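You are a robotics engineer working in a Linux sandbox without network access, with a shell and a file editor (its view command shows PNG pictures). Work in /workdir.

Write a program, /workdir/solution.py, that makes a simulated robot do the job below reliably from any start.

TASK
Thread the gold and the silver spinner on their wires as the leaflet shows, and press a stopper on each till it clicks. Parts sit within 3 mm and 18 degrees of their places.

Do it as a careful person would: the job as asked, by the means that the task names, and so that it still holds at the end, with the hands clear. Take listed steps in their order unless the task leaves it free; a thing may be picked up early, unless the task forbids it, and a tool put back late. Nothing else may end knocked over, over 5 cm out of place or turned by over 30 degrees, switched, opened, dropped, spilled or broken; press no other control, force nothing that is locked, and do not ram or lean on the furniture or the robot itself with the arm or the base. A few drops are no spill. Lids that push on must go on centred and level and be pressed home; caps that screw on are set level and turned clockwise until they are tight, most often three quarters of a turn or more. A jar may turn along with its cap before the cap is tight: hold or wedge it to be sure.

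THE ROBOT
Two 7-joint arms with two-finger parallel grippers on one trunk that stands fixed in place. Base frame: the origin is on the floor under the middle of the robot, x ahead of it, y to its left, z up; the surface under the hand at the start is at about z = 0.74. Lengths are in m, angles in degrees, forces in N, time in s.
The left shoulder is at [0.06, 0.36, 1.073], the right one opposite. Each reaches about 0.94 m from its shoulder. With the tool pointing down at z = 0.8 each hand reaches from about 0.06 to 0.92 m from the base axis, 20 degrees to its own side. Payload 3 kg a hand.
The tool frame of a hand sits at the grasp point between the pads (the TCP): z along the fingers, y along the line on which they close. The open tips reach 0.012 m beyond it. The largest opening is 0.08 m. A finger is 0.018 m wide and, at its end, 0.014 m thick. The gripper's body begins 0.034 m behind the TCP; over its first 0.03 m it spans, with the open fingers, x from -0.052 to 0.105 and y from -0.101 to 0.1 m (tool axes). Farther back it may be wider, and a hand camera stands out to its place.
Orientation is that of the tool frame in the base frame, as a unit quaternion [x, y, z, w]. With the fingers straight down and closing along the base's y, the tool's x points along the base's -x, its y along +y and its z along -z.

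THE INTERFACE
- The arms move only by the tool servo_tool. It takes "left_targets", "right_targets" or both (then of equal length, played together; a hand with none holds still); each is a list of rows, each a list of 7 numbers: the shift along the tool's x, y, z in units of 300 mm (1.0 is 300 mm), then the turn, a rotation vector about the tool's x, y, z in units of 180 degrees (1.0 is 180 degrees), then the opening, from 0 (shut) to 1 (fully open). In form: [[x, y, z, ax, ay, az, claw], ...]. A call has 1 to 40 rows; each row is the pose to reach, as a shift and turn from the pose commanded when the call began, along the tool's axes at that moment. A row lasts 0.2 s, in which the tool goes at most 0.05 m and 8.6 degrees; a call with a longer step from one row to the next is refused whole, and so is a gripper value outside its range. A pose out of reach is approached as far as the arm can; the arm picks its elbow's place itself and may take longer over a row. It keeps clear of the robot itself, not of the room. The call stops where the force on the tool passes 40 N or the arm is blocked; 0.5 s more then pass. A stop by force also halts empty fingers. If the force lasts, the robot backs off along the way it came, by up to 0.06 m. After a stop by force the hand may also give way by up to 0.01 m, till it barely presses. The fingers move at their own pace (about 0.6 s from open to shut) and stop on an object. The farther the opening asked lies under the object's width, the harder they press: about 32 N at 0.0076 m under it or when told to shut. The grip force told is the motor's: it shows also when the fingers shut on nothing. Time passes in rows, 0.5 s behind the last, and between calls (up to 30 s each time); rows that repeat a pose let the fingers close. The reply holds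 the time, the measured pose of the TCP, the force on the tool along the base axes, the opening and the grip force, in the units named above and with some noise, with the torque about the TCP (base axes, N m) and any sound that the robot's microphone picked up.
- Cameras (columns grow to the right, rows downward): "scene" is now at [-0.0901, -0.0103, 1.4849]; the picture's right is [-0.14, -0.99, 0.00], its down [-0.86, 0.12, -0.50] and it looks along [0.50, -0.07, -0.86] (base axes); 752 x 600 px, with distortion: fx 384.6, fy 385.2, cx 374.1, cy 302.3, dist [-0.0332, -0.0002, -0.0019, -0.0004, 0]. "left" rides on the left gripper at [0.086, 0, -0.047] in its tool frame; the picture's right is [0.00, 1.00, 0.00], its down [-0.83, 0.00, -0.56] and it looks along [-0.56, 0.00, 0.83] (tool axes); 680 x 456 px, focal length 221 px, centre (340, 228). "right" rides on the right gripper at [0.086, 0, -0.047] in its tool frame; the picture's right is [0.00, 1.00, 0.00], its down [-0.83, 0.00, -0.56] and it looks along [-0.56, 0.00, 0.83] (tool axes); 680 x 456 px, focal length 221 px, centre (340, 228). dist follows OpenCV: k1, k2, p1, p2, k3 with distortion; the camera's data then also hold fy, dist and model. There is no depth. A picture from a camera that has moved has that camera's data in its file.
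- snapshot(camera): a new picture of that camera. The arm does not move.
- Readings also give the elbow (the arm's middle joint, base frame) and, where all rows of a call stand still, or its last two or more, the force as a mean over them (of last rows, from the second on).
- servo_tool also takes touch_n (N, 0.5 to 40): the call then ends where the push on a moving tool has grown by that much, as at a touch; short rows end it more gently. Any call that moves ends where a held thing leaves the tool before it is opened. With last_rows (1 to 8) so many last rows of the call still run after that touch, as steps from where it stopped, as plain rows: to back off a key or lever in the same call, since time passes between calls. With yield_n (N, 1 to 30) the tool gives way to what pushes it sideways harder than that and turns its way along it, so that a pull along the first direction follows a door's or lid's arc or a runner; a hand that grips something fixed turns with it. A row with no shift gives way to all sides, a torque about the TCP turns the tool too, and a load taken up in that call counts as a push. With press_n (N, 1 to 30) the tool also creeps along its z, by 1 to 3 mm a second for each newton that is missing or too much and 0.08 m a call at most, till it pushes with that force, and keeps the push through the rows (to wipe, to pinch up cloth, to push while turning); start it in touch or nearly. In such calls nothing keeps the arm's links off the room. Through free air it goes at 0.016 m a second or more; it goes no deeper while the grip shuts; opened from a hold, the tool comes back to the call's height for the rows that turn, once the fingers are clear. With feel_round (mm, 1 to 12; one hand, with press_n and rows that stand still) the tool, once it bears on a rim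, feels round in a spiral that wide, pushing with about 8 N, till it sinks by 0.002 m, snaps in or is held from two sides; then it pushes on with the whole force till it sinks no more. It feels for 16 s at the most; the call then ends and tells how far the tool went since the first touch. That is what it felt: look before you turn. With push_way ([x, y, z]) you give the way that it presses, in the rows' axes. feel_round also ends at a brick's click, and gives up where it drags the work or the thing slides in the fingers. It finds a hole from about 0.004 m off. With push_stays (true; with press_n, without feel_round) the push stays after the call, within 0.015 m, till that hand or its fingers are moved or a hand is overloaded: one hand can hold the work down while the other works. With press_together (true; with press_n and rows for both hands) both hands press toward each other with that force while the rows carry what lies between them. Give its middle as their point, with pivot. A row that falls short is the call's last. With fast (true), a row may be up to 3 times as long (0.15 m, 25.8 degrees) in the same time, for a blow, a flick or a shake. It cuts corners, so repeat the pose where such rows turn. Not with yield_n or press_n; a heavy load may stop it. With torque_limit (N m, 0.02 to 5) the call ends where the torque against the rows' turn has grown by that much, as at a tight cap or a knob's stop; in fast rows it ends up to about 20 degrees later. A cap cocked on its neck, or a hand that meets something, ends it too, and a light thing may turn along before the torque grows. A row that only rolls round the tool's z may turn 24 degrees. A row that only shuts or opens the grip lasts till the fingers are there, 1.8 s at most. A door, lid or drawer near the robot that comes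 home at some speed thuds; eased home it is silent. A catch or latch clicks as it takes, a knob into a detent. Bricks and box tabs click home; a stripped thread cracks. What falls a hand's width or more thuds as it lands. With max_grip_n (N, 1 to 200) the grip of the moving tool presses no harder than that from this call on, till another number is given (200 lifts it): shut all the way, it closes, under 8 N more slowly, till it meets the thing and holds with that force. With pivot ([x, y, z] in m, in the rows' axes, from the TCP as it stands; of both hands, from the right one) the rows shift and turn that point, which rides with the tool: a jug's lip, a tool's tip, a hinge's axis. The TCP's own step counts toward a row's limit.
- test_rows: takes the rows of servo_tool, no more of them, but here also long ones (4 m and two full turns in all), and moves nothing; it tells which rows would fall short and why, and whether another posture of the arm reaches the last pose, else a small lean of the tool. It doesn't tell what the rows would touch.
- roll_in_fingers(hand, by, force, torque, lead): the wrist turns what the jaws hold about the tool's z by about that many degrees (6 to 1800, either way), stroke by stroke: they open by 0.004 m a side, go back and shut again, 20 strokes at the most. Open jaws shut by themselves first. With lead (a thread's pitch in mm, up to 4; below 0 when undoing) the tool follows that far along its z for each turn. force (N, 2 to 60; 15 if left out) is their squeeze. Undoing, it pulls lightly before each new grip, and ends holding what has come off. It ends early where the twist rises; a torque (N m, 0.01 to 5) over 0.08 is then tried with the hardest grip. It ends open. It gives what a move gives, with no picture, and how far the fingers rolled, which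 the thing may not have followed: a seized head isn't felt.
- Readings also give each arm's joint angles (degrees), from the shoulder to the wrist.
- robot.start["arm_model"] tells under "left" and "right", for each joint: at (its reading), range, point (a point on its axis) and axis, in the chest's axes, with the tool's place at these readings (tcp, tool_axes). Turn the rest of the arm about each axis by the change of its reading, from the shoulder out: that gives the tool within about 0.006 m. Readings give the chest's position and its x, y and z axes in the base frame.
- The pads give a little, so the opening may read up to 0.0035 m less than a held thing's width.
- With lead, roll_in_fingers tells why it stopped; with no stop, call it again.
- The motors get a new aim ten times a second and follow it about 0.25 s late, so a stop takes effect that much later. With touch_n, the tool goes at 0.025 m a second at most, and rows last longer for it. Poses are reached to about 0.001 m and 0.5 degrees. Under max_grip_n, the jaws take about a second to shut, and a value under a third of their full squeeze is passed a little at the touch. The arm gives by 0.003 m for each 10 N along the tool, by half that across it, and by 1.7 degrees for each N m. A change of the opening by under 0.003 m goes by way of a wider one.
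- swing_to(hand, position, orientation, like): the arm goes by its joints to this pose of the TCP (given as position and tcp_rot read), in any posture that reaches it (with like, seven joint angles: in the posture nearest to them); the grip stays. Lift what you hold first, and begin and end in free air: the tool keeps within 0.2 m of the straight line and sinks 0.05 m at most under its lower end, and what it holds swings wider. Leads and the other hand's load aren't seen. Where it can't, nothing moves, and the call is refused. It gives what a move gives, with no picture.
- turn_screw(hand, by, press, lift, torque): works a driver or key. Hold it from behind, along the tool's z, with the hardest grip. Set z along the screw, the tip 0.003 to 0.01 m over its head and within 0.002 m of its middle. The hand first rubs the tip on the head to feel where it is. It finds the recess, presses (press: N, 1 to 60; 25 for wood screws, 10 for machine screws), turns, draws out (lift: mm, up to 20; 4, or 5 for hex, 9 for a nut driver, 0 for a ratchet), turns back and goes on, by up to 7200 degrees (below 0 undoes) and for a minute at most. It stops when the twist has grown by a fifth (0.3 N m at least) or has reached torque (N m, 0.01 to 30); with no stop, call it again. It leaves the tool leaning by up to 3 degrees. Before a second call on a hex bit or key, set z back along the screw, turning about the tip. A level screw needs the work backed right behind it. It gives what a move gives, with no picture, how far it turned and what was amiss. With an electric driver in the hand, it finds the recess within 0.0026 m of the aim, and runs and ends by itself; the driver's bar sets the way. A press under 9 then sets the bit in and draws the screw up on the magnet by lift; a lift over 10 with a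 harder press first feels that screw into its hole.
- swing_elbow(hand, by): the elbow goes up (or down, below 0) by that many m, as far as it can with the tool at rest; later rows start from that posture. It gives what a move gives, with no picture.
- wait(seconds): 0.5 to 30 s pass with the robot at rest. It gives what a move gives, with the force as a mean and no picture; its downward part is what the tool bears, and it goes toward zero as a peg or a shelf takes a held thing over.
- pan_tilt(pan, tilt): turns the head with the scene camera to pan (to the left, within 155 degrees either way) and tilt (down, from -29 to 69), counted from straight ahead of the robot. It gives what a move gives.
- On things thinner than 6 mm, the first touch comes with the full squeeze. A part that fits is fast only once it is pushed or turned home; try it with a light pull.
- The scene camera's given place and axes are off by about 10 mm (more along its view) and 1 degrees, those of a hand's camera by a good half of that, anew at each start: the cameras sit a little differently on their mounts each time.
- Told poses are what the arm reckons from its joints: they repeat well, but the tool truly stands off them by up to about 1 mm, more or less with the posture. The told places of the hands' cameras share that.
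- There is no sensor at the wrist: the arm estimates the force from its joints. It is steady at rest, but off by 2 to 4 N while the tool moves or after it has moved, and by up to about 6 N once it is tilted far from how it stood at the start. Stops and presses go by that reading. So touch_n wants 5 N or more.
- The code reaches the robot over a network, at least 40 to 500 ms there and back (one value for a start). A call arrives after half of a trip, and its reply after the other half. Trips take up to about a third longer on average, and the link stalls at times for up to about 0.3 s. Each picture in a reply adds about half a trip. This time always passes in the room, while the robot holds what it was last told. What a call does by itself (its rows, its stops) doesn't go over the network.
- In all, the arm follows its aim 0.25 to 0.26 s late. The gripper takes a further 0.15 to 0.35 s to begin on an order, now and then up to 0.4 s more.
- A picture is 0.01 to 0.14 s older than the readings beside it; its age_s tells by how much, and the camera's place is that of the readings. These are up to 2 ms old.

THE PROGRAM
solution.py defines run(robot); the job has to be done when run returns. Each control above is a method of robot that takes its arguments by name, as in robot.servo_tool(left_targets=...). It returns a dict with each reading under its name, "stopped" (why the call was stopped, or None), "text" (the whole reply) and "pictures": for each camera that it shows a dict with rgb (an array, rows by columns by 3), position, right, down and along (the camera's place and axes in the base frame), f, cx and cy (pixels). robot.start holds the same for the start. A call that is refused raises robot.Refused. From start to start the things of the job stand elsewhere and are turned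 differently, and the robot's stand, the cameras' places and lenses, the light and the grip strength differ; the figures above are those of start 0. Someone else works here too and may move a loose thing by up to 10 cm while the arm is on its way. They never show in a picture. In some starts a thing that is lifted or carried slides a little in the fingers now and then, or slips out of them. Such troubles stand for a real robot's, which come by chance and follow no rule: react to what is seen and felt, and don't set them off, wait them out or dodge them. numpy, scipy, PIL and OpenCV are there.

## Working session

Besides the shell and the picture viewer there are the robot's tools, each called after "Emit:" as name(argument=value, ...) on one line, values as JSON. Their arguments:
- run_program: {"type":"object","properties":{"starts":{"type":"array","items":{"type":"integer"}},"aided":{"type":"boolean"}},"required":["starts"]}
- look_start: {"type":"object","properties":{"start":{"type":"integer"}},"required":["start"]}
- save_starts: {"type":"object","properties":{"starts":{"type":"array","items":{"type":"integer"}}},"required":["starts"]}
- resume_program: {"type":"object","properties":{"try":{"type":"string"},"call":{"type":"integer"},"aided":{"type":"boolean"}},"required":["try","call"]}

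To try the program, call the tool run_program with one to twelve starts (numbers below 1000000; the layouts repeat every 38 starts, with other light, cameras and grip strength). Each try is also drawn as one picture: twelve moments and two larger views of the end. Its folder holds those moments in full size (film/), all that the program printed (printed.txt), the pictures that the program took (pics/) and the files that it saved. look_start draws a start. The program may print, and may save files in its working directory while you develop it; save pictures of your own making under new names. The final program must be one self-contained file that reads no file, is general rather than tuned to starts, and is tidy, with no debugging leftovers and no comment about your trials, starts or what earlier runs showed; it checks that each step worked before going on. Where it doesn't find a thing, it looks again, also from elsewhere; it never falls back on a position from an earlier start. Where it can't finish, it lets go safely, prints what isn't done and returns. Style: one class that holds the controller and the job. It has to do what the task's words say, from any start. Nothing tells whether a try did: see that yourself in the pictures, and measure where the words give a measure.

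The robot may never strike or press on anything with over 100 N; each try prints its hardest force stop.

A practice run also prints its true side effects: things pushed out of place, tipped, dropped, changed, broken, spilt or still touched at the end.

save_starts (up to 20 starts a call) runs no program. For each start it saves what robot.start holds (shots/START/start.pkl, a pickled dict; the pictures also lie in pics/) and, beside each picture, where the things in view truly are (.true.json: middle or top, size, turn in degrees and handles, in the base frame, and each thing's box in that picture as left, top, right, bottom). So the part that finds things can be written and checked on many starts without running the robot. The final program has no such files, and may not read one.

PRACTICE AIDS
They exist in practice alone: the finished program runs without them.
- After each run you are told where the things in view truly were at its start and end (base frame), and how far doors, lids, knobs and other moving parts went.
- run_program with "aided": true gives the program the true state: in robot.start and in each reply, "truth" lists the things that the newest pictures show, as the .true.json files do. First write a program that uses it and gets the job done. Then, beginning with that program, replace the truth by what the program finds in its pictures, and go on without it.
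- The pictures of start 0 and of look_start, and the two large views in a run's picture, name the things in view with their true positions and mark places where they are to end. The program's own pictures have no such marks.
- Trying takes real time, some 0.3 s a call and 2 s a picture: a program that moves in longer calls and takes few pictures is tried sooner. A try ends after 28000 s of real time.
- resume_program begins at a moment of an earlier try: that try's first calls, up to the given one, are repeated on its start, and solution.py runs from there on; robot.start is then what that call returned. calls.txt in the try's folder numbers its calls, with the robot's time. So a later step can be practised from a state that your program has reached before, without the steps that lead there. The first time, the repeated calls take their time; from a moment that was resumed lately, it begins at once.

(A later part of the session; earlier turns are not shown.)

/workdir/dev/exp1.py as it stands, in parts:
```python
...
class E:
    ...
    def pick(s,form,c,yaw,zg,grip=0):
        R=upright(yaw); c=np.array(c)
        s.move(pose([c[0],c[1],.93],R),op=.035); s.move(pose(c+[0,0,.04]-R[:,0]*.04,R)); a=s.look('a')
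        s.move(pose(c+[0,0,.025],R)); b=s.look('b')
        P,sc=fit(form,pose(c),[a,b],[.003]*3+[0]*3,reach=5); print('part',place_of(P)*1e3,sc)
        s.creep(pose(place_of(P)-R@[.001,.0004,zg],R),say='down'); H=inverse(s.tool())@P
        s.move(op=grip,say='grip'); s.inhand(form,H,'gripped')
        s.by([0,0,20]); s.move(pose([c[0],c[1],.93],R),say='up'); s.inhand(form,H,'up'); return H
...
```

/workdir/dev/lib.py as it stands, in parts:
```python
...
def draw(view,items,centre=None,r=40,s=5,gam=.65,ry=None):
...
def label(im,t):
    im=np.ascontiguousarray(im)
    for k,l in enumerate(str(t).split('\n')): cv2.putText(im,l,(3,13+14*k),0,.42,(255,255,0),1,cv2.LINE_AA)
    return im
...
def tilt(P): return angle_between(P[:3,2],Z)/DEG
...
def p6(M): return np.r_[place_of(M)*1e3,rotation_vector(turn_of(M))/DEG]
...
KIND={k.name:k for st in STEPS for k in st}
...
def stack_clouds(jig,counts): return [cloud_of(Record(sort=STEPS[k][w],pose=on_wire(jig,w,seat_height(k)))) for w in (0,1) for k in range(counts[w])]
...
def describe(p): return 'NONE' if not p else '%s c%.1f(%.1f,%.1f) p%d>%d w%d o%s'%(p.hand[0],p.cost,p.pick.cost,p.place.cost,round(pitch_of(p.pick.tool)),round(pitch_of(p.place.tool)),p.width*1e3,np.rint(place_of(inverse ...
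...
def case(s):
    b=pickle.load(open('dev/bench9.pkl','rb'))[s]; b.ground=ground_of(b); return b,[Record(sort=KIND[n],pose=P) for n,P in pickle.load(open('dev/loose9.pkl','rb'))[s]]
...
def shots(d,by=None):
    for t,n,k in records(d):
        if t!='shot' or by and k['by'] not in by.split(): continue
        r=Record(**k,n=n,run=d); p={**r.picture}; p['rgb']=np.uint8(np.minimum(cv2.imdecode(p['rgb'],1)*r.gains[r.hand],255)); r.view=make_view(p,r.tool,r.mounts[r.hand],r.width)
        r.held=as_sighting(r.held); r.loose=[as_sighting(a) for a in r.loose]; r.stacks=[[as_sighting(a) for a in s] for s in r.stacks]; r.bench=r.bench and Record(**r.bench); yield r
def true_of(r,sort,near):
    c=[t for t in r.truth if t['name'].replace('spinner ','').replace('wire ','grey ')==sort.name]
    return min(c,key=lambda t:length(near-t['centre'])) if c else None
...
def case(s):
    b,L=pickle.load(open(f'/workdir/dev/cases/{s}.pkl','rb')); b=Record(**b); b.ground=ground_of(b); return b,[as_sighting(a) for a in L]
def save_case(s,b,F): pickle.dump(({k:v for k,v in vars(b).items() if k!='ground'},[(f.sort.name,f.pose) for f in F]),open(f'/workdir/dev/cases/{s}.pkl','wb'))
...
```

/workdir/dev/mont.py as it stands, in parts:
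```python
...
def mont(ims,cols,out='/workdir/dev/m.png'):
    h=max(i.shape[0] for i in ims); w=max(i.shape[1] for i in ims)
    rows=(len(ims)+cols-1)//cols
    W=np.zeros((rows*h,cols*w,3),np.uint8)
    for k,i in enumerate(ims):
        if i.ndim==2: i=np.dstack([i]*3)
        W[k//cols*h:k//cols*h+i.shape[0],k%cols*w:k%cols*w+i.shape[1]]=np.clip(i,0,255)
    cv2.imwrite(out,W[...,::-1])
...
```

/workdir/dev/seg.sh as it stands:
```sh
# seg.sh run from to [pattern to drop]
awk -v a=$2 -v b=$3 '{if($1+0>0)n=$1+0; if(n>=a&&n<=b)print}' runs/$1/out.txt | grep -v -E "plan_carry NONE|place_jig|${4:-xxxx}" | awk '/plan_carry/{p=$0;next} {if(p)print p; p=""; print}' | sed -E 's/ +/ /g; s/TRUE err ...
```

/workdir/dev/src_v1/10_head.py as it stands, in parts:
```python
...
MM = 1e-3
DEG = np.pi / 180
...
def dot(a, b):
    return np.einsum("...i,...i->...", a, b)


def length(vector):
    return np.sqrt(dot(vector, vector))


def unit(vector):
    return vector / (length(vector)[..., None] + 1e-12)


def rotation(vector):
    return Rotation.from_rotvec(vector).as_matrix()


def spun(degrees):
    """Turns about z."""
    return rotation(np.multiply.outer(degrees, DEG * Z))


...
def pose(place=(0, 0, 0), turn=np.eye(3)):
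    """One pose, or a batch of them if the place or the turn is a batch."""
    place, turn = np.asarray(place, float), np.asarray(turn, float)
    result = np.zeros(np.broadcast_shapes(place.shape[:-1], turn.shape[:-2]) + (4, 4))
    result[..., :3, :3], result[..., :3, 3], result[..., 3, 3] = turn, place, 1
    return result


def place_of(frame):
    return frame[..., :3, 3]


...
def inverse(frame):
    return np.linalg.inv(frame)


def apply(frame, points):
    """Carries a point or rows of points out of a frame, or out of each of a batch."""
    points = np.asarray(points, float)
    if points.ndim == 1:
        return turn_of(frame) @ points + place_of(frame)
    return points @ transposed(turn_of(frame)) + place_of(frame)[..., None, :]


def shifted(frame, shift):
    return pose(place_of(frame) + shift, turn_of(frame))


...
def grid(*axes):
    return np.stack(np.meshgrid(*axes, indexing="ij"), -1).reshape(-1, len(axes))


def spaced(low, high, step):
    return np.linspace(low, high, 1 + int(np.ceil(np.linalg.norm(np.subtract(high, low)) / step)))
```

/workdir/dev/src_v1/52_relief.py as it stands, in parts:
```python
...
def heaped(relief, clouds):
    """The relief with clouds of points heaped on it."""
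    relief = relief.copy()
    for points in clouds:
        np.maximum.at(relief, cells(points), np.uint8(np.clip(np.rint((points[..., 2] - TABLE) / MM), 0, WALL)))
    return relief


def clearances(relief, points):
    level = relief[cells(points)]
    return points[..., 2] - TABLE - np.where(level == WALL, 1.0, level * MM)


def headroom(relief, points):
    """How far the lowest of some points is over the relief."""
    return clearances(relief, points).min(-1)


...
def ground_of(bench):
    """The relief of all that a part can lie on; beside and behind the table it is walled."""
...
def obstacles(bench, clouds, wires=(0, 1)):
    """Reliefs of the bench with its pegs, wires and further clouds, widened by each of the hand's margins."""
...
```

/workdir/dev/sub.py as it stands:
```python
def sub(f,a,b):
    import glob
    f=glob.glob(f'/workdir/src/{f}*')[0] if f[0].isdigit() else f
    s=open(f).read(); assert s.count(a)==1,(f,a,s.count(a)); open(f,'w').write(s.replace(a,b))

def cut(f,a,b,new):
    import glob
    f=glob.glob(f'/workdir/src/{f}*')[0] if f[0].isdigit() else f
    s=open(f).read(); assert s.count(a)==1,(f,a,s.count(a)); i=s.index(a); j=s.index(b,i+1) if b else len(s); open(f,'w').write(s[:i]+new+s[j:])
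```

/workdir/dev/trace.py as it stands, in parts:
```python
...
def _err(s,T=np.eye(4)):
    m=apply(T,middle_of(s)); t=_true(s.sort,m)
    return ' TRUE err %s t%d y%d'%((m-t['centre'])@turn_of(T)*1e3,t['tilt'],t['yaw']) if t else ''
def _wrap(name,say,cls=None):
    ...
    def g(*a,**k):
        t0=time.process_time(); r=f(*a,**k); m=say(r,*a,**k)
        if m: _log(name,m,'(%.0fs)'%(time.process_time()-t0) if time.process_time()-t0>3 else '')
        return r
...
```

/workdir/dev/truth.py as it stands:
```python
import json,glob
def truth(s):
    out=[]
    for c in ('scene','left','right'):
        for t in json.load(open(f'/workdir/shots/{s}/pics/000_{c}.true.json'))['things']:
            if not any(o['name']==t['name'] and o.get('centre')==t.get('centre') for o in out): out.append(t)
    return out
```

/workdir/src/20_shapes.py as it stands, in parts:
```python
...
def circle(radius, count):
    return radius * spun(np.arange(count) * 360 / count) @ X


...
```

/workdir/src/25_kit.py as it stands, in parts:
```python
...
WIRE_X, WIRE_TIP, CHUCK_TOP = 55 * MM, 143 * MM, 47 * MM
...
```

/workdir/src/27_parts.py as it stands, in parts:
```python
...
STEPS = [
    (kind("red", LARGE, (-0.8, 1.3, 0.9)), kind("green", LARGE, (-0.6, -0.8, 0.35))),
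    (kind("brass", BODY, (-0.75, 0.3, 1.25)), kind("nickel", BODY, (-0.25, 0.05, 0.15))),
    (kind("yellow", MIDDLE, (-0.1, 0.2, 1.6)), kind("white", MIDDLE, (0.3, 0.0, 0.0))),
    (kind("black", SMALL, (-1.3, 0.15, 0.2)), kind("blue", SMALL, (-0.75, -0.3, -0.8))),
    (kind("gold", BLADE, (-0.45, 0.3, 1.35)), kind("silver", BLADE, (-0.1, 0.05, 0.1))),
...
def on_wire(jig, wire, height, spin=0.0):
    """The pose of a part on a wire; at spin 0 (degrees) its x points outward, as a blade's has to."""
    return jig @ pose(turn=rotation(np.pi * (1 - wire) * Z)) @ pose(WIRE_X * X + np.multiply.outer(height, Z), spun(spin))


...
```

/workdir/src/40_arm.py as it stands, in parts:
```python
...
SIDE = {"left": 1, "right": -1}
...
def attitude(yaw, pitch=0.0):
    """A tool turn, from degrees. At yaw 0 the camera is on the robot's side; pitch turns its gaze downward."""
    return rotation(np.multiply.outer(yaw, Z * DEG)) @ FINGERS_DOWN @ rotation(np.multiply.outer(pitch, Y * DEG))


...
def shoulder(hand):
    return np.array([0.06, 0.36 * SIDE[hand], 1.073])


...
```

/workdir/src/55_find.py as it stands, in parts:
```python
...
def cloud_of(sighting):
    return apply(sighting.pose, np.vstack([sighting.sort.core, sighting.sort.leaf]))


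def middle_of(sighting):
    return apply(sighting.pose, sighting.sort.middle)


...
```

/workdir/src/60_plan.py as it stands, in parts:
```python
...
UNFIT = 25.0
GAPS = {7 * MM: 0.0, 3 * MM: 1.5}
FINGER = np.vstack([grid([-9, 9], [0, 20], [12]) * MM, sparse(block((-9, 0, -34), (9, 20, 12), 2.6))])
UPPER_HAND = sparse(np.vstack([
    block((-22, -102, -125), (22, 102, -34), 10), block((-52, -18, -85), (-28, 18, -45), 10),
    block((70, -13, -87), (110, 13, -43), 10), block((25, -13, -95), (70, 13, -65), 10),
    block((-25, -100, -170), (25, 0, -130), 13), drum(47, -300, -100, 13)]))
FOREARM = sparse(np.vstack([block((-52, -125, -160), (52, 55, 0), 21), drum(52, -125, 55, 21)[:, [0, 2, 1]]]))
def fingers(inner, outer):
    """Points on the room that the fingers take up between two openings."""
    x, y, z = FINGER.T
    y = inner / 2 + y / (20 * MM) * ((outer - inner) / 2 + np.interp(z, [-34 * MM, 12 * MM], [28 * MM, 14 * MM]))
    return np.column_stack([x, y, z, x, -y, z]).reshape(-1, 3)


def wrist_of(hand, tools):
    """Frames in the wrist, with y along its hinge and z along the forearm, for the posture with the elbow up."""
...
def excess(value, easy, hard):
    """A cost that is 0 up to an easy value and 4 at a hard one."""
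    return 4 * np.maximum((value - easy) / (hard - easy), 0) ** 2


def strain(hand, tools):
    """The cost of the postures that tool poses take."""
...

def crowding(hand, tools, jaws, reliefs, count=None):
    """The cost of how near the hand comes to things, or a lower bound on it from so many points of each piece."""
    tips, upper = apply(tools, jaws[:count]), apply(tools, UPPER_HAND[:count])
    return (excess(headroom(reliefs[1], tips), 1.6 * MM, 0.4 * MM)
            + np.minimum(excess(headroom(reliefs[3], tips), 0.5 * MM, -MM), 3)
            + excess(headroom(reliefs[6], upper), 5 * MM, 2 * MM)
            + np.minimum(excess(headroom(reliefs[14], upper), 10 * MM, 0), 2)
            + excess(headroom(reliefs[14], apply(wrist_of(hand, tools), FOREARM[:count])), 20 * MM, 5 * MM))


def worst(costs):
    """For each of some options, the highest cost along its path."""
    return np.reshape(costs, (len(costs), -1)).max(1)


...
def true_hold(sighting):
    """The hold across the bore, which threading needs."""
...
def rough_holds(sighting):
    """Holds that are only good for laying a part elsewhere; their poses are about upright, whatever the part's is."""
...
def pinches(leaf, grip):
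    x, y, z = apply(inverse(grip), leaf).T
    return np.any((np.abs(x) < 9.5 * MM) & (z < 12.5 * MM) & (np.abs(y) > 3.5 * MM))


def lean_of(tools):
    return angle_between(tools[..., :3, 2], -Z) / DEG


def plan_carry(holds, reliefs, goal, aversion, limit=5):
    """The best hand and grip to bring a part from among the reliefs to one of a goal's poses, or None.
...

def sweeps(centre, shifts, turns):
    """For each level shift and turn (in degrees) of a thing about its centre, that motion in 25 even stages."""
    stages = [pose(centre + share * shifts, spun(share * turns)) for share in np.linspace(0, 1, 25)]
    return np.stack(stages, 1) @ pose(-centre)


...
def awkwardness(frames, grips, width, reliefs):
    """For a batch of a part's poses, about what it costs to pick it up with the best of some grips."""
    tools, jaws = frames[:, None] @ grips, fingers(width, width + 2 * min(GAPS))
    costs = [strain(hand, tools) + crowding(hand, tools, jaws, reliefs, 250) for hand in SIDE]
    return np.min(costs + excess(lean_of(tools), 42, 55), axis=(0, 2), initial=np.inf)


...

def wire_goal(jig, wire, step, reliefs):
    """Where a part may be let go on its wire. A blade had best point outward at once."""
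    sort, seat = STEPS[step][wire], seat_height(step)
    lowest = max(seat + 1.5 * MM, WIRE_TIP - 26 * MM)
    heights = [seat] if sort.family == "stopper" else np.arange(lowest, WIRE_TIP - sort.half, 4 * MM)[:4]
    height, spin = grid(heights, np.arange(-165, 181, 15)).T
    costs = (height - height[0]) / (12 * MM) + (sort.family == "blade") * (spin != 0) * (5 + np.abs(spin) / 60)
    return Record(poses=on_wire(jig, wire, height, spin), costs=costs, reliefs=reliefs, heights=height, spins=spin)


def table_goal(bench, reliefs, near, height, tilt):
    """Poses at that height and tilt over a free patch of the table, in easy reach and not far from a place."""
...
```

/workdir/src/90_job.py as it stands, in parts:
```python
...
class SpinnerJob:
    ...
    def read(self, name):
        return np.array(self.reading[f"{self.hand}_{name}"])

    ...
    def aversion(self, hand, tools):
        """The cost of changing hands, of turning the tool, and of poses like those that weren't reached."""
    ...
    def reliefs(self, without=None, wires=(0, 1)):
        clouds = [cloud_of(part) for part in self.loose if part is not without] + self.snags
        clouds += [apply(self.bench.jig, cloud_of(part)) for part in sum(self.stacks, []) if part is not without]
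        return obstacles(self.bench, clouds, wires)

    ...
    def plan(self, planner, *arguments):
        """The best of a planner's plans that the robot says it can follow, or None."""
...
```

```bash
cd /workdir && W=200 sh dev/seg.sh 025_start15 365 640 'fit_jig|find_parts|plan_slide' | head -60
```

```text
 366 498 creep True 894.9:0/0 893.2:-0/0 891.2:0/1 888.8:0/0 886.9:-0/0
 374 508 sight_on_wire blue bead 0.75 dz-0.8 [ 809.1 -166.7 845.1] t0 y-26 E [0.1 0.3 0.1] t0 y-93 
 374 508 ===== gold blade
 378 515 choose_plan slide 11.6 
 382 522 sight 0.61/0.61 b-0.05 [883. 125.4 745.4] t41 y-124 E [ 1. -0.1 -0.8] t40 y-123 
 385 525 sight 0.63/0.61 b-0.02 [881.9 125.3 746.8] t42 y-123 E [-0.2 -0.1 0.7] t40 y-123 
 388 528 sight 0.59/0.47 b-0.03 [881.7 125.2 747.1] t41 y-123 E [-0.4 -0.2 0.9] t40 y-123 
 393 536 sight 0.59/0.53 b0.70 [881.4 125.4 747.4] t40 y-123 E [-0.4 -0.2 0.9] t40 y-123 
 395 536 choose_plan slide 10.8 
 398 545 sight 0.60/0.56 b0.68 [881.4 125.4 747.3] t40 y-122 E [-0.4 -0.2 0.8] t40 y-123 
 401 548 sight 0.58/0.51 b0.68 [881.4 125.5 747.2] t40 y-122 E [-0.4 -0.1 0.8] t40 y-123 
 404 551 sight 0.58/0.49 b0.67 [881.4 125.4 747.2] t40 y-122 E [-0.3 -0.2 0.7] t40 y-123 
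 406 551 choose_plan slide 10.7 
 418 569 creep False 769.7:0/0 767.5:-0/2 766.6:-1/2 764.2:-0/1 763.3:0/1 761.6:-1/1 761.1:0/1 760.8:2/2 760.5:3/1
 420 575 ===== gold blade
 433 589 choose_plan slide 13.5 
 436 598 sight 0.63/0.63 b0.61 [891.5 153.4 747.9] t38 y-118 E [ 0.3 -0. 0.6] t40 y-117 
 439 601 sight 0.64/0.59 b1.36 [891.2 153.4 747. ] t39 y-117 E [-0. -0. 0.2] t40 y-117 
 442 605 sight 0.63/0.58 b2.14 [891.1 153.4 747. ] t40 y-117 E [-0.1 -0.1 0.4] t40 y-117 
 447 613 sight 0.61/0.53 b2.15 [891.3 153.5 747.1] t41 y-119 E [ 0.2 -0.1 0.8] t40 y-117 
 449 613 choose_plan slide 13.0 
 461 631 creep False 775.3:0/0 774.2:1/2 772.1:0/4 770.9:2/3 769.7:0/3 768.1:0/3 767.8:1/3 767.6:2/2 766.8:4/3
 463 639 ===== gold blade
 475 650 choose_plan slide 17.0 
 479 657 sight 0.57/0.57 b0.67 [912. 147. 748.1] t38 y-131 E [-0. 0.2 0.7] t40 y-131 
 482 660 sight 0.60/0.58 b1.37 [911.8 147. 747.6] t39 y-131 E [-0.2 0.2 0.5] t40 y-131 
 485 664 sight 0.61/0.58 b2.14 [911.5 147.1 746.6] t40 y-130 E [-0.5 0.3 -0.1] t40 y-131 
 490 672 sight 0.61/0.59 b2.09 [911.8 147.2 747.4] t40 y-131 E [-0.2 0.3 0.8] t40 y-131 
 492 672 choose_plan slide 17.1 
 496 683 sight 0.61/0.55 b2.74 [911.9 147.2 747.5] t40 y-131 E [-0.1 0.3 0.8] t40 y-131 
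 499 686 sight 0.62/0.59 b3.50 [911.9 147.2 747.5] t40 y-131 E [-0.1 0.3 0.8] t40 y-131 
 502 690 sight 0.61/0.54 b4.24 [911.8 147.2 747.5] t40 y-131 E [-0.1 0.3 0.8] t40 y-131 
 504 690 choose_plan slide 17.0 
 517 709 creep False 775.7:0/0 774.3:0/1 772.6:2/0 771.6:2/2 770.1:1/2 767.8:1/2 766.8:0/2 765.0:1/1 764.4:1/1 764.1:3/2
 519 718 ===== gold blade
 531 731 choose_plan slide 19.6 
 536 744 sight 0.57/0.57 b0.62 [917. 150.6 747.5] t39 y-136 E [-0.2 -0.1 0.5] t40 y-136 
 539 748 sight 0.60/0.59 b1.35 [916.9 150.6 747.3] t39 y-136 E [-0.3 -0.1 0.3] t40 y-136 
 542 752 sight 0.60/0.55 b2.09 [916.6 150.7 746.6] t40 y-135 E [-0.6 -0.1 -0.1] t40 y-136 
 547 760 sight 0.60/0.61 b2.07 [916.9 150.8 747.6] t40 y-135 E [-0.2 -0. 0.9] t40 y-136 
 549 760 choose_plan slide 19.8 
 553 770 sight 0.61/0.59 b2.59 [916.9 150.7 747.6] t40 y-135 E [-0.2 -0.1 0.9] t40 y-136 
 556 774 sight 0.61/0.56 b3.36 [917. 150.7 747.6] t40 y-135 E [-0.2 -0. 0.9] t40 y-136 
 559 778 sight 0.60/0.52 b4.12 [917. 150.8 747.6] t40 y-135 E [-0.2 0. 0.9] t40 y-136 
 561 778 choose_plan slide 19.7 
 573 796 creep False 775.4:0/0 773.8:0/2 771.5:0/2 770.8:1/2 769.8:1/2 767.5:1/3 766.5:-0/3 764.6:1/3 764.3:4/3
 575 804 ===== gold blade
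 588 820 choose_plan slide 22.4 
 592 828 sight 0.57/0.57 b0.61 [915.7 159.8 747.6] t39 y-135 E [-0.2 -0.2 0.5] t40 y-134 
 595 831 sight 0.61/0.62 b1.33 [915.4 160.1 747.1] t39 y-134 E [-0.5 0. 0.2] t40 y-134 
 598 835 sight 0.61/0.56 b2.11 [915.2 160. 746.4] t40 y-134 E [-0.6 -0.1 -0.2] t40 y-134 
 603 843 sight 0.62/0.63 b2.03 [915.5 160.2 746.9] t40 y-134 E [-0.3 -0. 0.4] t40 y-134 
 605 843 choose_plan slide 22.4 
 609 853 sight 0.63/0.58 b2.66 [915.5 160.1 746.9] t40 y-134 E [-0.3 -0. 0.4] t40 y-134 
 612 857 sight 0.62/0.56 b3.38 [915.5 160.2 747. ] t40 y-134 E [-0.3 0. 0.4] t40 y-134 
 615 860 sight 0.62/0.55 b4.13 [915.5 160.1 747. ] t40 y-134 E [-0.4 0. 0.4] t40 y-134 
 617 860 choose_plan slide 22.3 
 630 879 creep False 775.3:0/0 774.0:-1/0 771.7:-0/1 770.9:-1/0 770.0:-2/1 767.6:-2/1 766.7:-0/2 764.4:-0/1 764.1:2/2 763.9:5/3
 632 887 ===== gold blade
```

```bash
cd /workdir && grep plan_slide runs/025_start15/out.txt | cut -c1-150 | head -30
```

```text
 374   508 plan_slide l c16.7 lean20 [859.   97.4 757.8] t160 y165 by [-5.6 48.2  0. ] 
 393   536 plan_slide l c14.4 lean20 [858.7  97.5 758.8] t160 y165 by [-5.6 48.3  0. ] 
 404   551 plan_slide l c14.2 lean20 [858.7  97.5 758.6] t160 y165 by [-5.6 48.3  0. ] 
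 431   589 plan_slide l c13.5 lean20 [880.1 139.1 764. ] t160 y-0 by [-31.1 115.9   0. ] 
 447   613 plan_slide l c11.9 lean20 [880.3 141.3 764.5] t160 y150 by [-33.8 113.8   0. ] 
 473   650 plan_slide l c15.0 lean30 [894.9 134.8 764.7] t150 y-0 by [-31.1 115.9   0. ] 
 490   672 plan_slide l c15.4 lean30 [895.3 135.  765.1] t150 y-0 by [-31.1 115.9   0. ] 
 502   690 plan_slide l c15.0 lean30 [895.3 135.  765.2] t150 y-0 by [-31.1 115.9   0. ] 
 529   731 plan_slide l c13.9 lean30 [899.1 139.3 764.7] t150 y-0 by [-60.  103.9   0. ] 
 547   760 plan_slide l c14.5 lean30 [899.4 139.5 765.2] t150 y-0 by [-60.  103.9   0. ] 
 559   778 plan_slide l c14.0 lean30 [899.4 139.5 765.3] t150 y-0 by [-60.  103.9   0. ] 
 586   820 plan_slide l c13.2 lean30 [898.2 148.3 764.5] t150 y-0 by [-60.  103.9   0. ] 
 603   843 plan_slide l c13.2 lean30 [898.2 148.6 764.7] t150 y-0 by [-60.  103.9   0. ] 
 615   860 plan_slide l c12.8 lean30 [898.2 148.6 764.7] t150 y-0 by [-60.  103.9   0. ] 
 643   903 plan_slide l c16.5 lean30 [890.5 143.9 762. ] t150 y-0 by [-14.2  53.1   0. ] 
 659   925 plan_slide l c16.6 lean30 [890.5 144.2 762.3] t150 y-0 by [-7.8 29.   0. ] 
 671   942 plan_slide l c16.2 lean30 [890.4 144.2 762.3] t150 y-0 by [-7.8 29.   0. ] 
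 700   980 plan_slide l c17.7 lean30 [887.6 147.1 759.3] t150 y-0 by [ 0. 30.  0.] 
 717  1006 plan_slide l c16.5 lean30 [887.4 146.9 760. ] t150 y-0 by [ 0. 30.  0.] 
 729  1023 plan_slide l c16.1 lean30 [887.5 147.  759.9] t150 y-0 by [ 0. 30.  0.] 
 757  1059 plan_slide l c10.1 lean30 [899.  173.  761.6] t150 y-0 by [-80.2  80.2   0. ] 
 773  1084 plan_slide l c9.2 lean30 [898.8 172.7 761.9] t150 y-0 by [-80.2  80.2   0. ] 
 783  1098 plan_slide l c8.7 lean30 [898.8 172.7 761.9] t150 y-0 by [-80.2  80.1   0. ] 
 808  1134 plan_slide l c15.5 lean30 [899.6 172.2 762.2] t150 y-0 by [-47.6  27.5   0. ] 
 823  1159 plan_slide l c16.3 lean30 [894.8 166.  759.9] t150 y-0 by [-15.  26.   0.] 
 833  1172 plan_slide l c16.1 lean30 [894.7 165.9 759.8] t150 y-0 by [-15.  26.   0.] 
 862  1211 plan_slide l c11.2 lean40 [906.7 180.  765.5] t140 y-0 by [-85.5  81.4   0. ] 
 879  1239 plan_slide l c10.2 lean40 [906.4 180.1 764.8] t140 y-0 by [-85.5  81.3   0. ] 
 890  1253 plan_slide l c9.8 lean40 [906.4 180.1 764.8] t140 y-0 by [-85.5  81.3   0. ] 
```

```bash
cd /workdir && sed -n '417,421p;460,464p' runs/025_start15/calls.txt | cut -c1-260; ls runs/025_start15; export OMP_NUM_THREADS=1; cat > dev/slide0.py <<'EOF'
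exec(open('/workdir/dev/lib.py').read())
run,name=sys.argv[1:3]; N=eval(sys.argv[3]); ims=[]
for r in shots(run):
    if r.n in N:
        t=true_of(r,KIND[name],place_of(r.tool))
        if not t: continue
        ims.append(label(draw(r.view,[],np.array(t['centre']),r=int(sys.argv[4]) if len(sys.argv)>4 else 90,s=2),'%d %s y%d t%d'%(r.n,np.rint(np.array(t['centre'])*1e3),t['yaw'],t['tilt'])))
mont(ims,3)
EOF
python dev/slide0.py 025_start15 'gold blade' '[382,388,393,442,447,485]'; cat dev/mont.py
```

```text
417 568.1 s servo_tool
418 569.2 s servo_tool
419 573.2 s servo_tool
420 575.0 s servo_tool
421 575.1 s test_rows
460 629.9 s servo_tool
461 631.1 s servo_tool
462 637.6 s servo_tool
463 639.4 s servo_tool
464 639.5 s test_rows
calls.txt
film
film.png
log.pkl
out.txt
pics
printed.txt
solution.py
import sys,cv2,numpy as np
def mont(ims,cols,out='/workdir/dev/m.png'):
    h=max(i.shape[0] for i in ims); w=max(i.shape[1] for i in ims)
    rows=(len(ims)+cols-1)//cols
    W=np.zeros((rows*h,cols*w,3),np.uint8)
    for k,i in enumerate(ims):
        if i.ndim==2: i=np.dstack([i]*3)
        W[k//cols*h:k//cols*h+i.shape[0],k%cols*w:k%cols*w+i.shape[1]]=np.clip(i,0,255)
    cv2.imwrite(out,W[...,::-1])
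def rd(p): return cv2.imread(p)[...,::-1].copy()
def crop(im,x,y,r,s,ry=None,gam=1):
    ry=ry or r
    c=cv2.getRectSubPix(np.ascontiguousarray(im),(2*r,2*ry),(round(x)-.5,round(y)-.5))
    c=cv2.resize(c,None,fx=s,fy=s,interpolation=cv2.INTER_CUBIC)
    return (255*(c/255.)**gam).astype(np.uint8)
if __name__=='__main__':
    mont([rd(p) for p in sys.argv[2:]],int(sys.argv[1]))
```

View /workdir/dev/m.png

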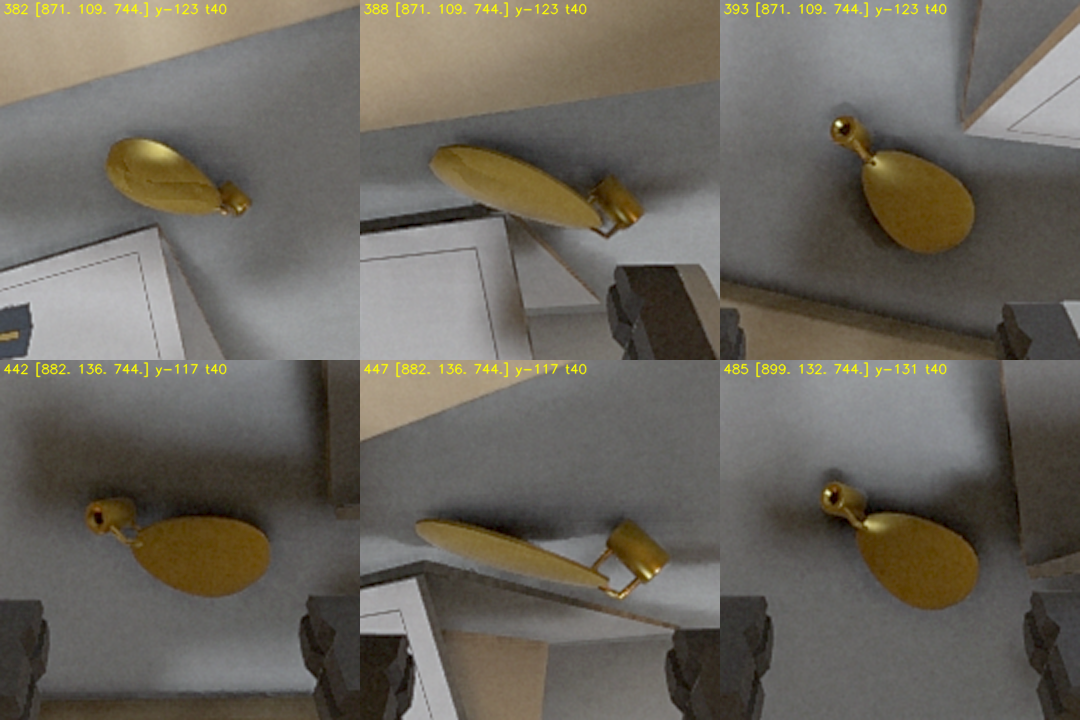

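```bash
cd /workdir && for s in 3 35 37; do echo == $s; awk '/===== (gold|silver) blade/{on=1} /===== (orange|pink)/{on=0} on' runs/025_start$s/out.txt | awk '/plan_slide/{p=$0} /plan_carry [lr]/{c=$0} /choose_plan/{d=$0} / sight /{s=$0} /creep|set_jaws|!|Setback/{if(s){print s; print (d~/slide/)?p:c}; s=""; d=""; print}' | sed -E 's/ +/ /g; s/TRUE err/E/' | cut -c1-190 | head -32; done
```

```text
== 3
 432 620 sight 0.62/0.57 b0.53 [881.1 19.7 750.9] t119 y112 E [-0.5 -0.5 -0.2] t120 y114 
 434 620 plan_slide l c16.6 lean30 [853.8 43.9 757.2] t150 y15 by [-19.5 -40.9 0. ] 
 448 640 creep False 768.2:0/0 765.9:1/1 765.0:1/1 764.0:1/1 761.8:1/2 761.0:2/2 758.8:1/1 757.7:2/2 756.7:4/2
 492 700 sight 0.62/0.61 b1.15 [878. 12.5 750.9] t120 y107 E [-0.1 -0.4 -0. ] t120 y108 
 494 700 plan_slide l c14.0 lean30 [853.4 38.9 757.6] t150 y15 by [-30.6 -33. 0. ] 
 509 720 creep False 768.6:0/0 766.8:-0/0 765.2:-0/0 764.1:-0/0 762.7:-0/1 761.1:1/1 759.7:0/1 758.7:-0/1 756.9:0/1 756.8:3/1
 553 781 sight 0.61/0.55 b1.29 [876.5 10.4 751.2] t120 y105 E [-0.1 -0.2 0.1] t120 y107 
 555 781 plan_slide l c13.1 lean30 [852.8 37.3 757.7] t150 y15 by [-30.5 -33.3 0. ] 
 570 801 creep False 768.1:0/0 766.1:-0/1 765.3:-1/1 763.3:-1/1 761.9:-0/2 761.1:-0/1 758.8:-1/2 757.8:-1/2 756.5:2/2 756.4:4/3
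 616 868 sight 0.60/0.61 b-0.53 [873.9 7.8 751.1] t120 y104 E [-0. -0.5 0. ] t120 y105 
 616 868 plan_carry l c16.3(14.3,0.7) p40>40 w9 o[-3. 5.] 
 624 877 set_jaws width 6.8 F[0.5 0.8 0.9] 
 661 936 sight 0.36/0.31 b-0.12 [569.6 -22.3 754. ] t115 y113 E [-1.6 -0.3 1.5] t120 y121 
 661 936 plan_carry r c12.8(0.3,12.2) p25>-90 w7 o[1.5 5. ] 
 667 944 set_jaws width 6.8 F[-1.2 -1.9 -0.7] 
 682 968 creep True 889.5:0/0 888.0:2/1 884.8:-0/2 883.7:0/3 881.9:-1/1
 684 970 ! thud [ 650.2 -135.7 862.8] [-2.7, 0.7, 1.3]
 874 1289 sight 0.68/0.44 b3.94 [ 683. -414.3 755.1] t31 y-61 E [ 0.4 0.5 -1. ] t30 y-61 
 874 1289 plan_carry r c11.1(1.0,7.4) p0>30 w7 o[-3. 9.] 
 880 1297 set_jaws width 6.8 F[-0.6 -0.6 -1.2] 
 897 1320 creep True 898.1:0/0 896.0:1/1 894.1:0/1 892.2:0/2 889.8:0/1
== 35
 385 688 sight 0.45/0.53 b-0.00 [797.1 297.4 746.2] t49 y107 E [ 0.4 -0.2 -0.8] t50 y104 
 385 688 plan_slide l c17.1 lean10 [790.5 311.4 763.3] t170 y-165 by [-7.8 29. 0. ] 
 396 707 creep False 773.6:0/0 772.8:1/0 770.5:0/0 769.8:0/0 768.5:1/0 767.8:4/1
 433 772 sight 0.49/0.46 b-0.36 [786.6 307.7 745.9] t42 y127 E [ 0.4 -0.7 -0.2] t40 y129 
 433 772 plan_slide l c2.4 lean0 [765.3 334.9 755.7] t180 y75 by [ 0. 55. 0.] 
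 443 789 creep False 766.6:0/0 765.1:-0/1 762.8:-0/1 762.4:2/1 762.3:4/1
 480 855 sight 0.49/0.50 b-0.02 [786.1 308.3 745.9] t42 y130 E [-0. 0. -0.1] t40 y128 
 480 855 plan_slide l c4.0 lean0 [770.1 328.9 758.3] t180 y90 by [ 0. 85. 0.] 
 491 874 creep False 769.3:0/0 768.0:0/0 766.2:-0/1 764.7:0/1 763.5:1/0 763.3:3/0
 492 874 ! row 18 (left hand): F passed its limit at 40 N (the readings are None [769.5 375.3 753. ] [-4.1, -0.6, 0.9]
 527 939 sight 0.45/0.41 b-0.17 [785.5 313.3 745.8] t45 y115 E [-0. -0.3 -0.8] t44 y115 
 527 939 plan_slide l c13.7 lean0 [763.9 340.4 756.4] t180 y-135 by [-15. 26. 0.] 
 538 958 creep False 767.2:0/0 765.2:0/1 764.4:0/1 763.0:0/1 762.2:3/1 761.9:4/1
 576 1022 sight 0.50/0.46 b0.77 [785.2 316.5 746.8] t40 y131 E [ 0.4 -0.4 0.3] t40 y130 
 576 1022 plan_slide l c1.7 lean0 [762.9 342.8 755.9] t180 y-165 by [-14.2 53.1 0. ] 
 586 1040 creep False 765.9:0/0 765.0:-1/0 763.0:0/0 762.7:2/0 762.5:4/1
 623 1103 sight 0.49/0.48 b0.23 [775.8 349.3 745.9] t42 y132 E [ 0.5 -0.1 -0.1] t40 y132 
 623 1103 plan_carry l c13.2(2.2,8.4) p-8>-50 w7 o[3. 9.] 
 629 1114 set_jaws width 7.1 F[-3.4 -0.3 0.7] 
 646 1144 creep True 896.2:0/0 895.2:2/1 891.6:1/1 889.9:0/0 887.8:0/1
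 709 1269 sight 0.37/0.35 b-0.79 [ 587.5 -142.3 747.9] t36 y80 E [-0.2 -0.1 -0.3] t40 y80 
 709 1269 plan_carry l c2.4(0.4,1.1) p6>-30 w7 o[1.5 7. ] 
 715 1279 set_jaws width 7.1 F[-1.5 -0.7 3.4] 
 729 1303 creep True 896.0:0/0 894.3:-0/1 892.2:-1/0 890.1:-0/1 888.4:0/1
== 37
 400 618 sight 0.47/0.37 b-0.12 [762.6 325. 755.6] t29 y8 E [ 0.3 0.4 -0.7] t29 y8 
 400 618 plan_carry l c4.1(1.0,1.3) p-11>-40 w7 o[3. 8.] 
 406 628 set_jaws width 7.0 F[ 0.2 -0.6 0.9] 
 423 655 creep True 896.4:0/0 894.1:0/1 892.3:0/1 890.4:1/2 888.3:1/1
 467 735 sight 0.42/0.41 b1.57 [859.2 -9.9 745.8] t41 y-162 E [ 0.4 -0.1 -0.4] t40 y-162 
 467 735 plan_slide r c27.9 lean20 [822.8 -22.8 757.7] t160 y30 by [-60.6 115.2 0. ] 
 483 759 ! row 3 (right hand): the arm was blocked (forearm on something ou None [828.8 -21.2 767.5] [0.4, 1.7, 0.6]
 487 766 creep True 768.4:0/0 766.5:0/1 765.5:0/1 764.3:0/0 764.2:0/0 764.4:0/1 764.8:-0/1 765.4:-0/1 765.6:-0/1 766.5:-0/1 767.5:-1/1 767.8:-0/1 768.5:-0/1 769.0:-0/0 769.3:-0/0
Setback: the fingers didn't touch the silver blade.
 538 871 sight 0.41/0.43 b1.49 [859.2 -9.9 746.1] t41 y-162 E [ 0.4 -0.1 -0.2] t40 y-162 
 538 871 plan_slide r c27.6 lean20 [822.8 -22.7 757.9] t160 y30 by [-60.6 115.2 0. ] 
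 555 896 ! row 3 (right hand): the arm was blocked (forearm on something ou None [828.7 -21.2 766.7] [-1.9, 1.3, 1.0]
 558 902 creep True 768.6:0/0 767.2:0/0 765.5:0/1 763.9:0/1 762.9:0/1 763.7:-0/1 764.1:0/1 764.6:-0/0 764.9:-0/1 765.1:-0/1 765.8:-1/1 766.7:-0/2 767.3:-1/2 767.7:-1/2 768.4:-1/2
Setback: the fingers didn't touch the silver blade.
 601 976 sight 0.40/0.43 b1.33 [859.2 -9.9 746.2] t41 y-162 E [ 0.4 -0.1 -0.1] t40 y-162 
 601 976 plan_slide r c27.5 lean20 [822.8 -22.7 758. ] t160 y30 by [-60.7 115.2 0. ] 
 618 1000 ! row 3 (right hand): the arm was blocked (forearm on something ou None [828.8 -21.4 766.7] [-0.4, 2.1, -0.3]
 621 1005 creep True 768.4:0/0 767.6:-0/0 765.8:-1/0 764.8:-1/0 763.1:-1/0 763.3:-1/1 763.8:-1/1 764.4:-2/1 764.9:-2/1 765.2:-2/1 765.7:-2/0 766.7:-2/0 767.6:-2/0 767.7:-1/0 768.0:-1/0
Setback: the fingers didn't touch the silver blade.
 664 1082 sight 0.41/0.45 b1.82 [859.2 -9.9 745.8] t41 y-162 E [ 0.4 -0.1 -0.4] t40 y-162 
 664 1082 plan_slide r c27.9 lean20 [822.8 -22.7 757.7] t160 y30 by [-60.7 115.2 0. ] 
 680 1107 ! row 3 (right hand): the arm was blocked (forearm on something ou None [829. -21. 767.3] [-0.6, 1.7, 0.2]
 684 1114 creep True 767.8:0/0 766.9:-1/0 765.7:-1/1 763.7:-1/1 763.9:-1/1 764.6:-1/1 764.8:-1/1 765.3:-1/1 765.8:-1/1 766.1:-1/1 767.3:-1/1 767.9:-1/1 768.3:-1/1 769.0:-2/2 769.6:-2/2
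Setback: the fingers didn't touch the silver blade.
 727 1189 sight 0.39/0.43 b1.69 [859.1 -10. 745.6] t41 y-162 E [ 0.2 -0.2 -0.6] t40 y-162 
 727 1189 plan_slide r c28.3 lean20 [822.7 -22.8 757.6] t160 y30 by [-60.7 115.2 0. ] 
 744 1215 ! row 2 (right hand): the arm was blocked (forearm on something ou None [829.1 -22.1 767.2] [-0.2, 1.3, -0.2]
 747 1220 creep True 768.5:0/0 766.4:0/1 765.3:0/1 763.7:0/1 763.8:0/1 763.3:0/1 763.7:0/1 764.4:0/1 764.9:0/1 765.3:-0/1 766.0:-0/1 767.2:-2/1 767.5:-1/0 767.8:-1/0 768.4:-1/1
Setback: the fingers didn't touch the silver blade.
 790 1294 sight 0.41/0.45 b1.99 [859. -9.8 745.7] t41 y-161 E [ 0.2 -0.1 -0.4] t40 y-162 
 790 1294 plan_slide r c28.2 lean20 [822.7 -22.8 757.7] t160 y30 by [-60.7 115.2 0. ] 
 807 1320 ! row 2 (right hand): the arm was blocked (forearm on something ou None [828.8 -21.9 767.6] [-1.4, 2.9, 0.3]
```

```bash
cd /workdir && export OMP_NUM_THREADS=1; cat > /tmp/a.py <<'EOF'
exec(open('/workdir/dev/lib.py').read())
for r in shots('025_start37'):
    if 440<r.n<484:
        b=r.bench; b.ground=ground_of(b); R=obstacles(b,stack_clouds(b.jig,[5,4]))
        W=wrist_of(r.hand,r.tool); tip=place_of(on_wire(b.jig,1,WIRE_TIP))
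        print(r.n,r.by,r.hand,place_of(r.tool)*1e3,'lean %.0f'%lean_of(r.tool),[round(1e3*headroom(R[m],apply(W,FOREARM))) for m in (14,)],'tip in wrist',apply(inverse(W),tip)*1e3,'dist',length(place_of(W)-shoulder(r.hand)).round(3))
EOF
python /tmp/a.py; sh dev/seg.sh 025_start37 467 490 | cut -c1-200; grep -n "def sparse" -A12 src/20_shapes.py
```

```text
442 examine right [824.1 -23.1 857.1] lean 20 [88] tip in wrist [-112.04  -17.76   83.91] dist 0.684
445 examine right [823.9 -23.3 812.3] lean 20 [44] tip in wrist [-71.51 -19.78  63.18] dist 0.688
448 examine right [824.  -23.4 776.5] lean 20 [8] tip in wrist [-41.41 -21.33  43.36] dist 0.694
454 look_at right [820.9 -25.5 794.3] lean 25 [21] tip in wrist [-44.33 -27.8   61.27] dist 0.681
461 examine right [822.8 -22.7 858. ] lean 20 [88] tip in wrist [-111.29  -17.21   85.87] dist 0.682
464 examine right [823.1 -23.1 812.6] lean 20 [43] tip in wrist [-70.56 -19.25  64.23] dist 0.687
467 examine right [823.1 -22.8 777.2] lean 20 [7] tip in wrist [-40.85 -20.2   44.46] dist 0.693
 467 735 sight 0.42/0.41 b1.57 [859.2 -9.9 745.8] t41 y-162 E [ 0.4 -0.1 -0.4] t40 y-162 
 467 735 plan_slide r c27.9 lean20 [822.8 -22.8 757.7] t160 y30 by [-60.6 115.2 0. ] 
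 469 735 choose_plan slide 15.3 (4s)
 483 759 ! row 3 (right hand): the arm was blocked (forearm on something ou None [828.8 -21.2 767.5] [0.4, 1.7, 0.6]
 487 766 creep True 768.4:0/0 766.5:0/1 765.5:0/1 764.3:0/0 764.2:0/0 764.4:0/1 764.8:-0/1 765.4:-0/1 765.6:-0/1 766.5:-0/1 767.5:
Setback: the fingers didn't touch the silver blade.
 489 770 ===== silver blade
104:def sparse(points, count=None):
105-    """So many of the points, or all, in such an order that the first ones are spread as widely as can be."""
106-    chosen, distance = [], np.full(len(points), np.inf)
107-    for _ in range(count or len(points)):
108-        chosen.append(points[distance.argmax()])
109-        distance = np.minimum(distance, np.linalg.norm(points - chosen[-1], axis=1))
110-    return np.array(chosen)
111-
112-
```

```bash
cd /workdir && cat > /tmp/e1.py <<'EOF'
import sys; sys.path.insert(0,'/workdir/dev')
from sub import *
cut('60','def crowding(','def worst(','''def crowding(hand, tools, jaws, reliefs, count=None):
    """The cost of how near the hand comes to things, or a lower bound on it from so many points of each piece."""
    tips, upper = apply(tools, jaws[:count]), apply(tools, UPPER_HAND[:count])
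    under_arm = headroom(reliefs[14], apply(wrist_of(hand, tools), FOREARM[:count]))
    return (excess(headroom(reliefs[1], tips), 1.6 * MM, 0.4 * MM)
            + np.minimum(excess(headroom(reliefs[3], tips), 0.5 * MM, -MM), 3)
            + excess(headroom(reliefs[6], upper), 5 * MM, 2 * MM)
            + np.minimum(excess(headroom(reliefs[14], upper), 10 * MM, 0), 2)
            + excess(under_arm, 20 * MM, 5 * MM) + excess(under_arm, 5 * MM, 2.5 * MM))


''')
cut('60','def sweeps(','def wire_goal(','''def awkwardness(part, frames, reliefs):
    """For a batch of a part's poses, about what it would cost to pick it up."""
    held = true_hold(part)
    grips = pose(held.waist * Z, attitude(*grid(held.spins[4::9] if len(held.leaf) else [0], spaced(-100, 100, 10)).T))
    picks = np.vstack(held.poses[:, None] @ grips) @ pose(grid([-4, 4], [0], [-8.5]) * MM)[:, None]
    picks = [pick for pick in np.vstack(picks) if lean_of(pick) < 50 and not pinches(held.leaf, inverse(part.pose) @ pick)]
    tools = frames[:, None] @ inverse(part.pose) @ np.reshape(picks[::1 + len(picks) // 60 * 2], (-1, 4, 4))
    jaws = fingers(held.width, held.width + 2 * min(GAPS))
    costs = [strain(hand, tools) + crowding(hand, tools, jaws, reliefs, 250) for hand in SIDE]
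    return np.min(costs + excess(lean_of(tools), 42, 55), axis=(0, 2), initial=np.inf)


def pushed(part, paths, opening):
    """For each of some straight and level paths of the tool, the poses through which its fingers push a part."""
    frames, stride = [np.tile(part.pose, (len(paths), 1, 1))], place_of(paths[:, -1] - paths[:, 0]) / 80
    for count in range(80):
        points, middle = apply(frames[-1], part.sort.outside), apply(frames[-1], part.sort.middle)
        x, y, z = np.moveaxis(apply(inverse(shifted(paths[:, 0], count * stride)), points), -1, 0)
        touched = (np.abs(x) < 9 * MM) & (np.abs(np.abs(y) - opening / 2 - 7 * MM) < 7.5 * MM) & (z < 13 * MM)
        arm = np.sum((points - middle[:, None]) * [1, 1, 0] * touched[..., None], 1) / np.maximum(touched.sum(1), 1)[:, None]
        turn = np.cross(arm, stride) / ((part.sort.extent / 2) ** 2 + dot(arm, arm))[:, None]
        shift = touched.any(1)[:, None] * stride - np.cross(turn, arm)
        frames.append(pose(middle + shift, rotation(turn)) @ pose(-middle) @ frames[-1])
    return np.stack(frames[::5], 1)


def strokes_at(part, opening, relief, count=30000):
    """Straight paths of the tool, drawn by lot, on which a fingertip starts beside a part and skims the ground toward it."""
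    spans = [(0, 360), (-40, 40), (-15, 15), (0, 360), (-1, 1), (0.3, 1), (0.03, 0.12), (-1, 1)]
    yaw, pitch, roll, heading, aside, back, distance, side = np.random.default_rng(0).uniform(*zip(*spans), (count, 8)).T
    ahead, turns = spun(heading) @ X, attitude(yaw, pitch) @ rotation(np.outer(roll * DEG, X))
    starts = middle_of(part) + part.sort.extent * aside[:, None] * np.cross(Z, ahead)
    starts -= (part.sort.extent + 22 * MM) * back[:, None] * ahead
    tools = pose(starts, turns) @ pose(np.outer(np.sign(side), (opening / 2 + 7 * MM) * Y) - 12 * MM * Z)
    paths = shifted(tools[:, None], np.linspace(0, distance[:, None] * ahead, 13, axis=1))
    jaws = fingers(opening, opening)
    tips = jaws[jaws[:, 2] > 11 * MM][:16]
    paths[..., 2, 3] += 1.6 * MM - headroom(relief, apply(paths, tips)).min(1, keepdims=True)
    guarded = heaped(relief, [cloud_of(part) + circle(4 * MM, 12)[:, None] + 4 * MM * Z])
    low = apply(paths[:, 0], tips)[..., 2].min(1) < middle_of(part)[2] - 2 * MM
    return paths[low][headroom(guarded, apply(paths[low, 0], jaws[:300])) > 0]


def plan_push(part, reliefs, aversion):
    """The best stroke of the fingertips that pushes a part to where it is easier to grip, or None."""
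    plans = []
    for opening in PUSHING:
        paths, jaws = strokes_at(part, opening, reliefs[3]), fingers(opening, opening)
        for hand in SIDE:
            ends = paths[:, [0, -1]]
            costs = worst(strain(hand, ends) + aversion(hand, ends) + lean_of(ends) / 20)
            some = np.flatnonzero(costs < 12)
            costs[some] += worst(crowding(hand, ends[some], jaws, reliefs, 250))
            some = some[np.argsort(costs[some])[:250]]
            some = some[costs[some] < 12]
            if not len(some):
                continue
            astray = 2 * MM * np.cross(Z, unit(place_of(paths[some, -1:] - paths[some, :1])))
            for sway in (astray, -astray):
                frames = pushed(part, shifted(paths[some], sway), opening)
                jams = np.count_nonzero(clearances(reliefs[1], apply(frames, part.sort.outside)) < -2.5 * MM, axis=-1)
                costs[some] += np.maximum(jams.max(1) - jams[:, 0], 0) + 2 * np.log1p(awkwardness(part, frames[:, -1], reliefs))
            for index in some[np.argsort(costs[some])[:20]]:
                path, cost = paths[index], costs[index] + crowding(hand, paths[index], jaws, reliefs).max()
                plans.append(Record(hand=hand, pick=Record(tool=path[0], opening=opening, cost=cost / 3),
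                                    place=Record(tool=path[-1]), cost=cost))
    return min((plan for plan in plans if plan.cost < 1.5 * UNFIT), key=lambda plan: plan.cost, default=None)


''')
sub('60','FINGER = np.vstack','PUSHING = (6 * MM, 78 * MM)  # the openings at which the fingers push a part, together or singly\nFINGER = np.vstack')
EOF
python /tmp/e1.py; cat > dev/plan1.py <<'EOF'
exec(open('/workdir/dev/lib.py').read())
STEP=eval(sys.argv[2]) if len(sys.argv)>2 else [4]
for s in sorted(int(f[:-4]) for f in os.listdir('dev/cases'))[int(sys.argv[1])::2] if len(sys.argv[1])==1 else eval(sys.argv[1]):
  b,L=case(s)
  for step,w in itertools.product(STEP,(0,1)):
        f=[f for f in L if f.sort is STEPS[step][w]]
        if len(f)<=w*(step==6): continue
        f=f[w*(step==6)]; C=[cloud_of(g) for g in L if g is not f and (any(g.sort is d for st in STEPS[step+1:] for d in st) or g.sort is STEPS[step][1])]+stack_clouds(b.jig,[step+w,step]); R=obstacles(b,C)
        G=wire_goal(b.jig,w,step,obstacles(b,C,[1-w])); o=[]
        for k in range(4):
            p=plan_carry([true_hold(f)],R,G,lambda h,t:0)
            if p and p.pick.cost<6: o and o.append('DIRECT '+describe(p)); break
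            q=plan_carry(rough_holds(f),R,table_goal(b,R,place_of(f.pose),.02,0),lambda h,t:0); o.append('d %s r %s'%(p and '%.0f'%p.pick.cost,q and '%.0f'%(q.pick.cost)))
            if q and q.pick.cost<6: break
            t0=time.time(); st=plan_push(f,R,lambda h,t:0)
            if not st: o.append('NOPUSH'); break
            P=pushed(f,np.array([[st.pick.tool,st.place.tool]]),st.pick.opening)[0,-1]; M=P@inverse(f.pose); m0=middle_of(f); f.pose=P
            o.append('push %s c%.0f o%d lean%.0f %s %.0f (%.0fs)'%(st.hand[0],st.cost,st.pick.opening*1e3,lean_of(st.pick.tool),np.rint((middle_of(f)-m0)[:2]*1e3).astype(int),p6(M)[5],time.time()-t0))
        if o: print(s,f.sort.name,'t%d'%tilt(f.pose),' | '.join(o).replace('None','-'),flush=True)
EOF
export OMP_NUM_THREADS=1; (python dev/plan1.py '[7,13,15]' & /usr/bin/time -v python dev/plan1.py '[20,37,35,3]' 2>&1 | grep -v -P '^\t(?!Max)'; wait) 2>&1 | cut -c1-260
```

```text
bash: line 295: /usr/bin/time: No such file or directory
7 gold blade t122 d - r - | push l c31 o78 lean4 [-73  -8] 42 (7s) | DIRECT l c21.0(4.4,10.9) p44>-80 w7 o[-6.  9.]
Traceback (most recent call last):
  File "/workdir/dev/plan1.py", line 15, in <module>
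    t0=time.time(); st=plan_push(f,R,lambda h,t:0)
                       ~~~~~~~~~^^^^^^^^^^^^^^^^^^
  File "/workdir/src/60_plan.py", line 250, in plan_push
    costs = worst(strain(hand, ends) + aversion(hand, ends) + lean_of(ends) / 20)
  File "/workdir/src/60_plan.py", line 69, in worst
    return np.reshape(costs, (len(costs), -1)).max(1)
           ~~~~~~~~~~^^^^^^^^^^^^^^^^^^^^^^^^^
ValueError: cannot reshape array of size 0 into shape (0,newaxis)
```

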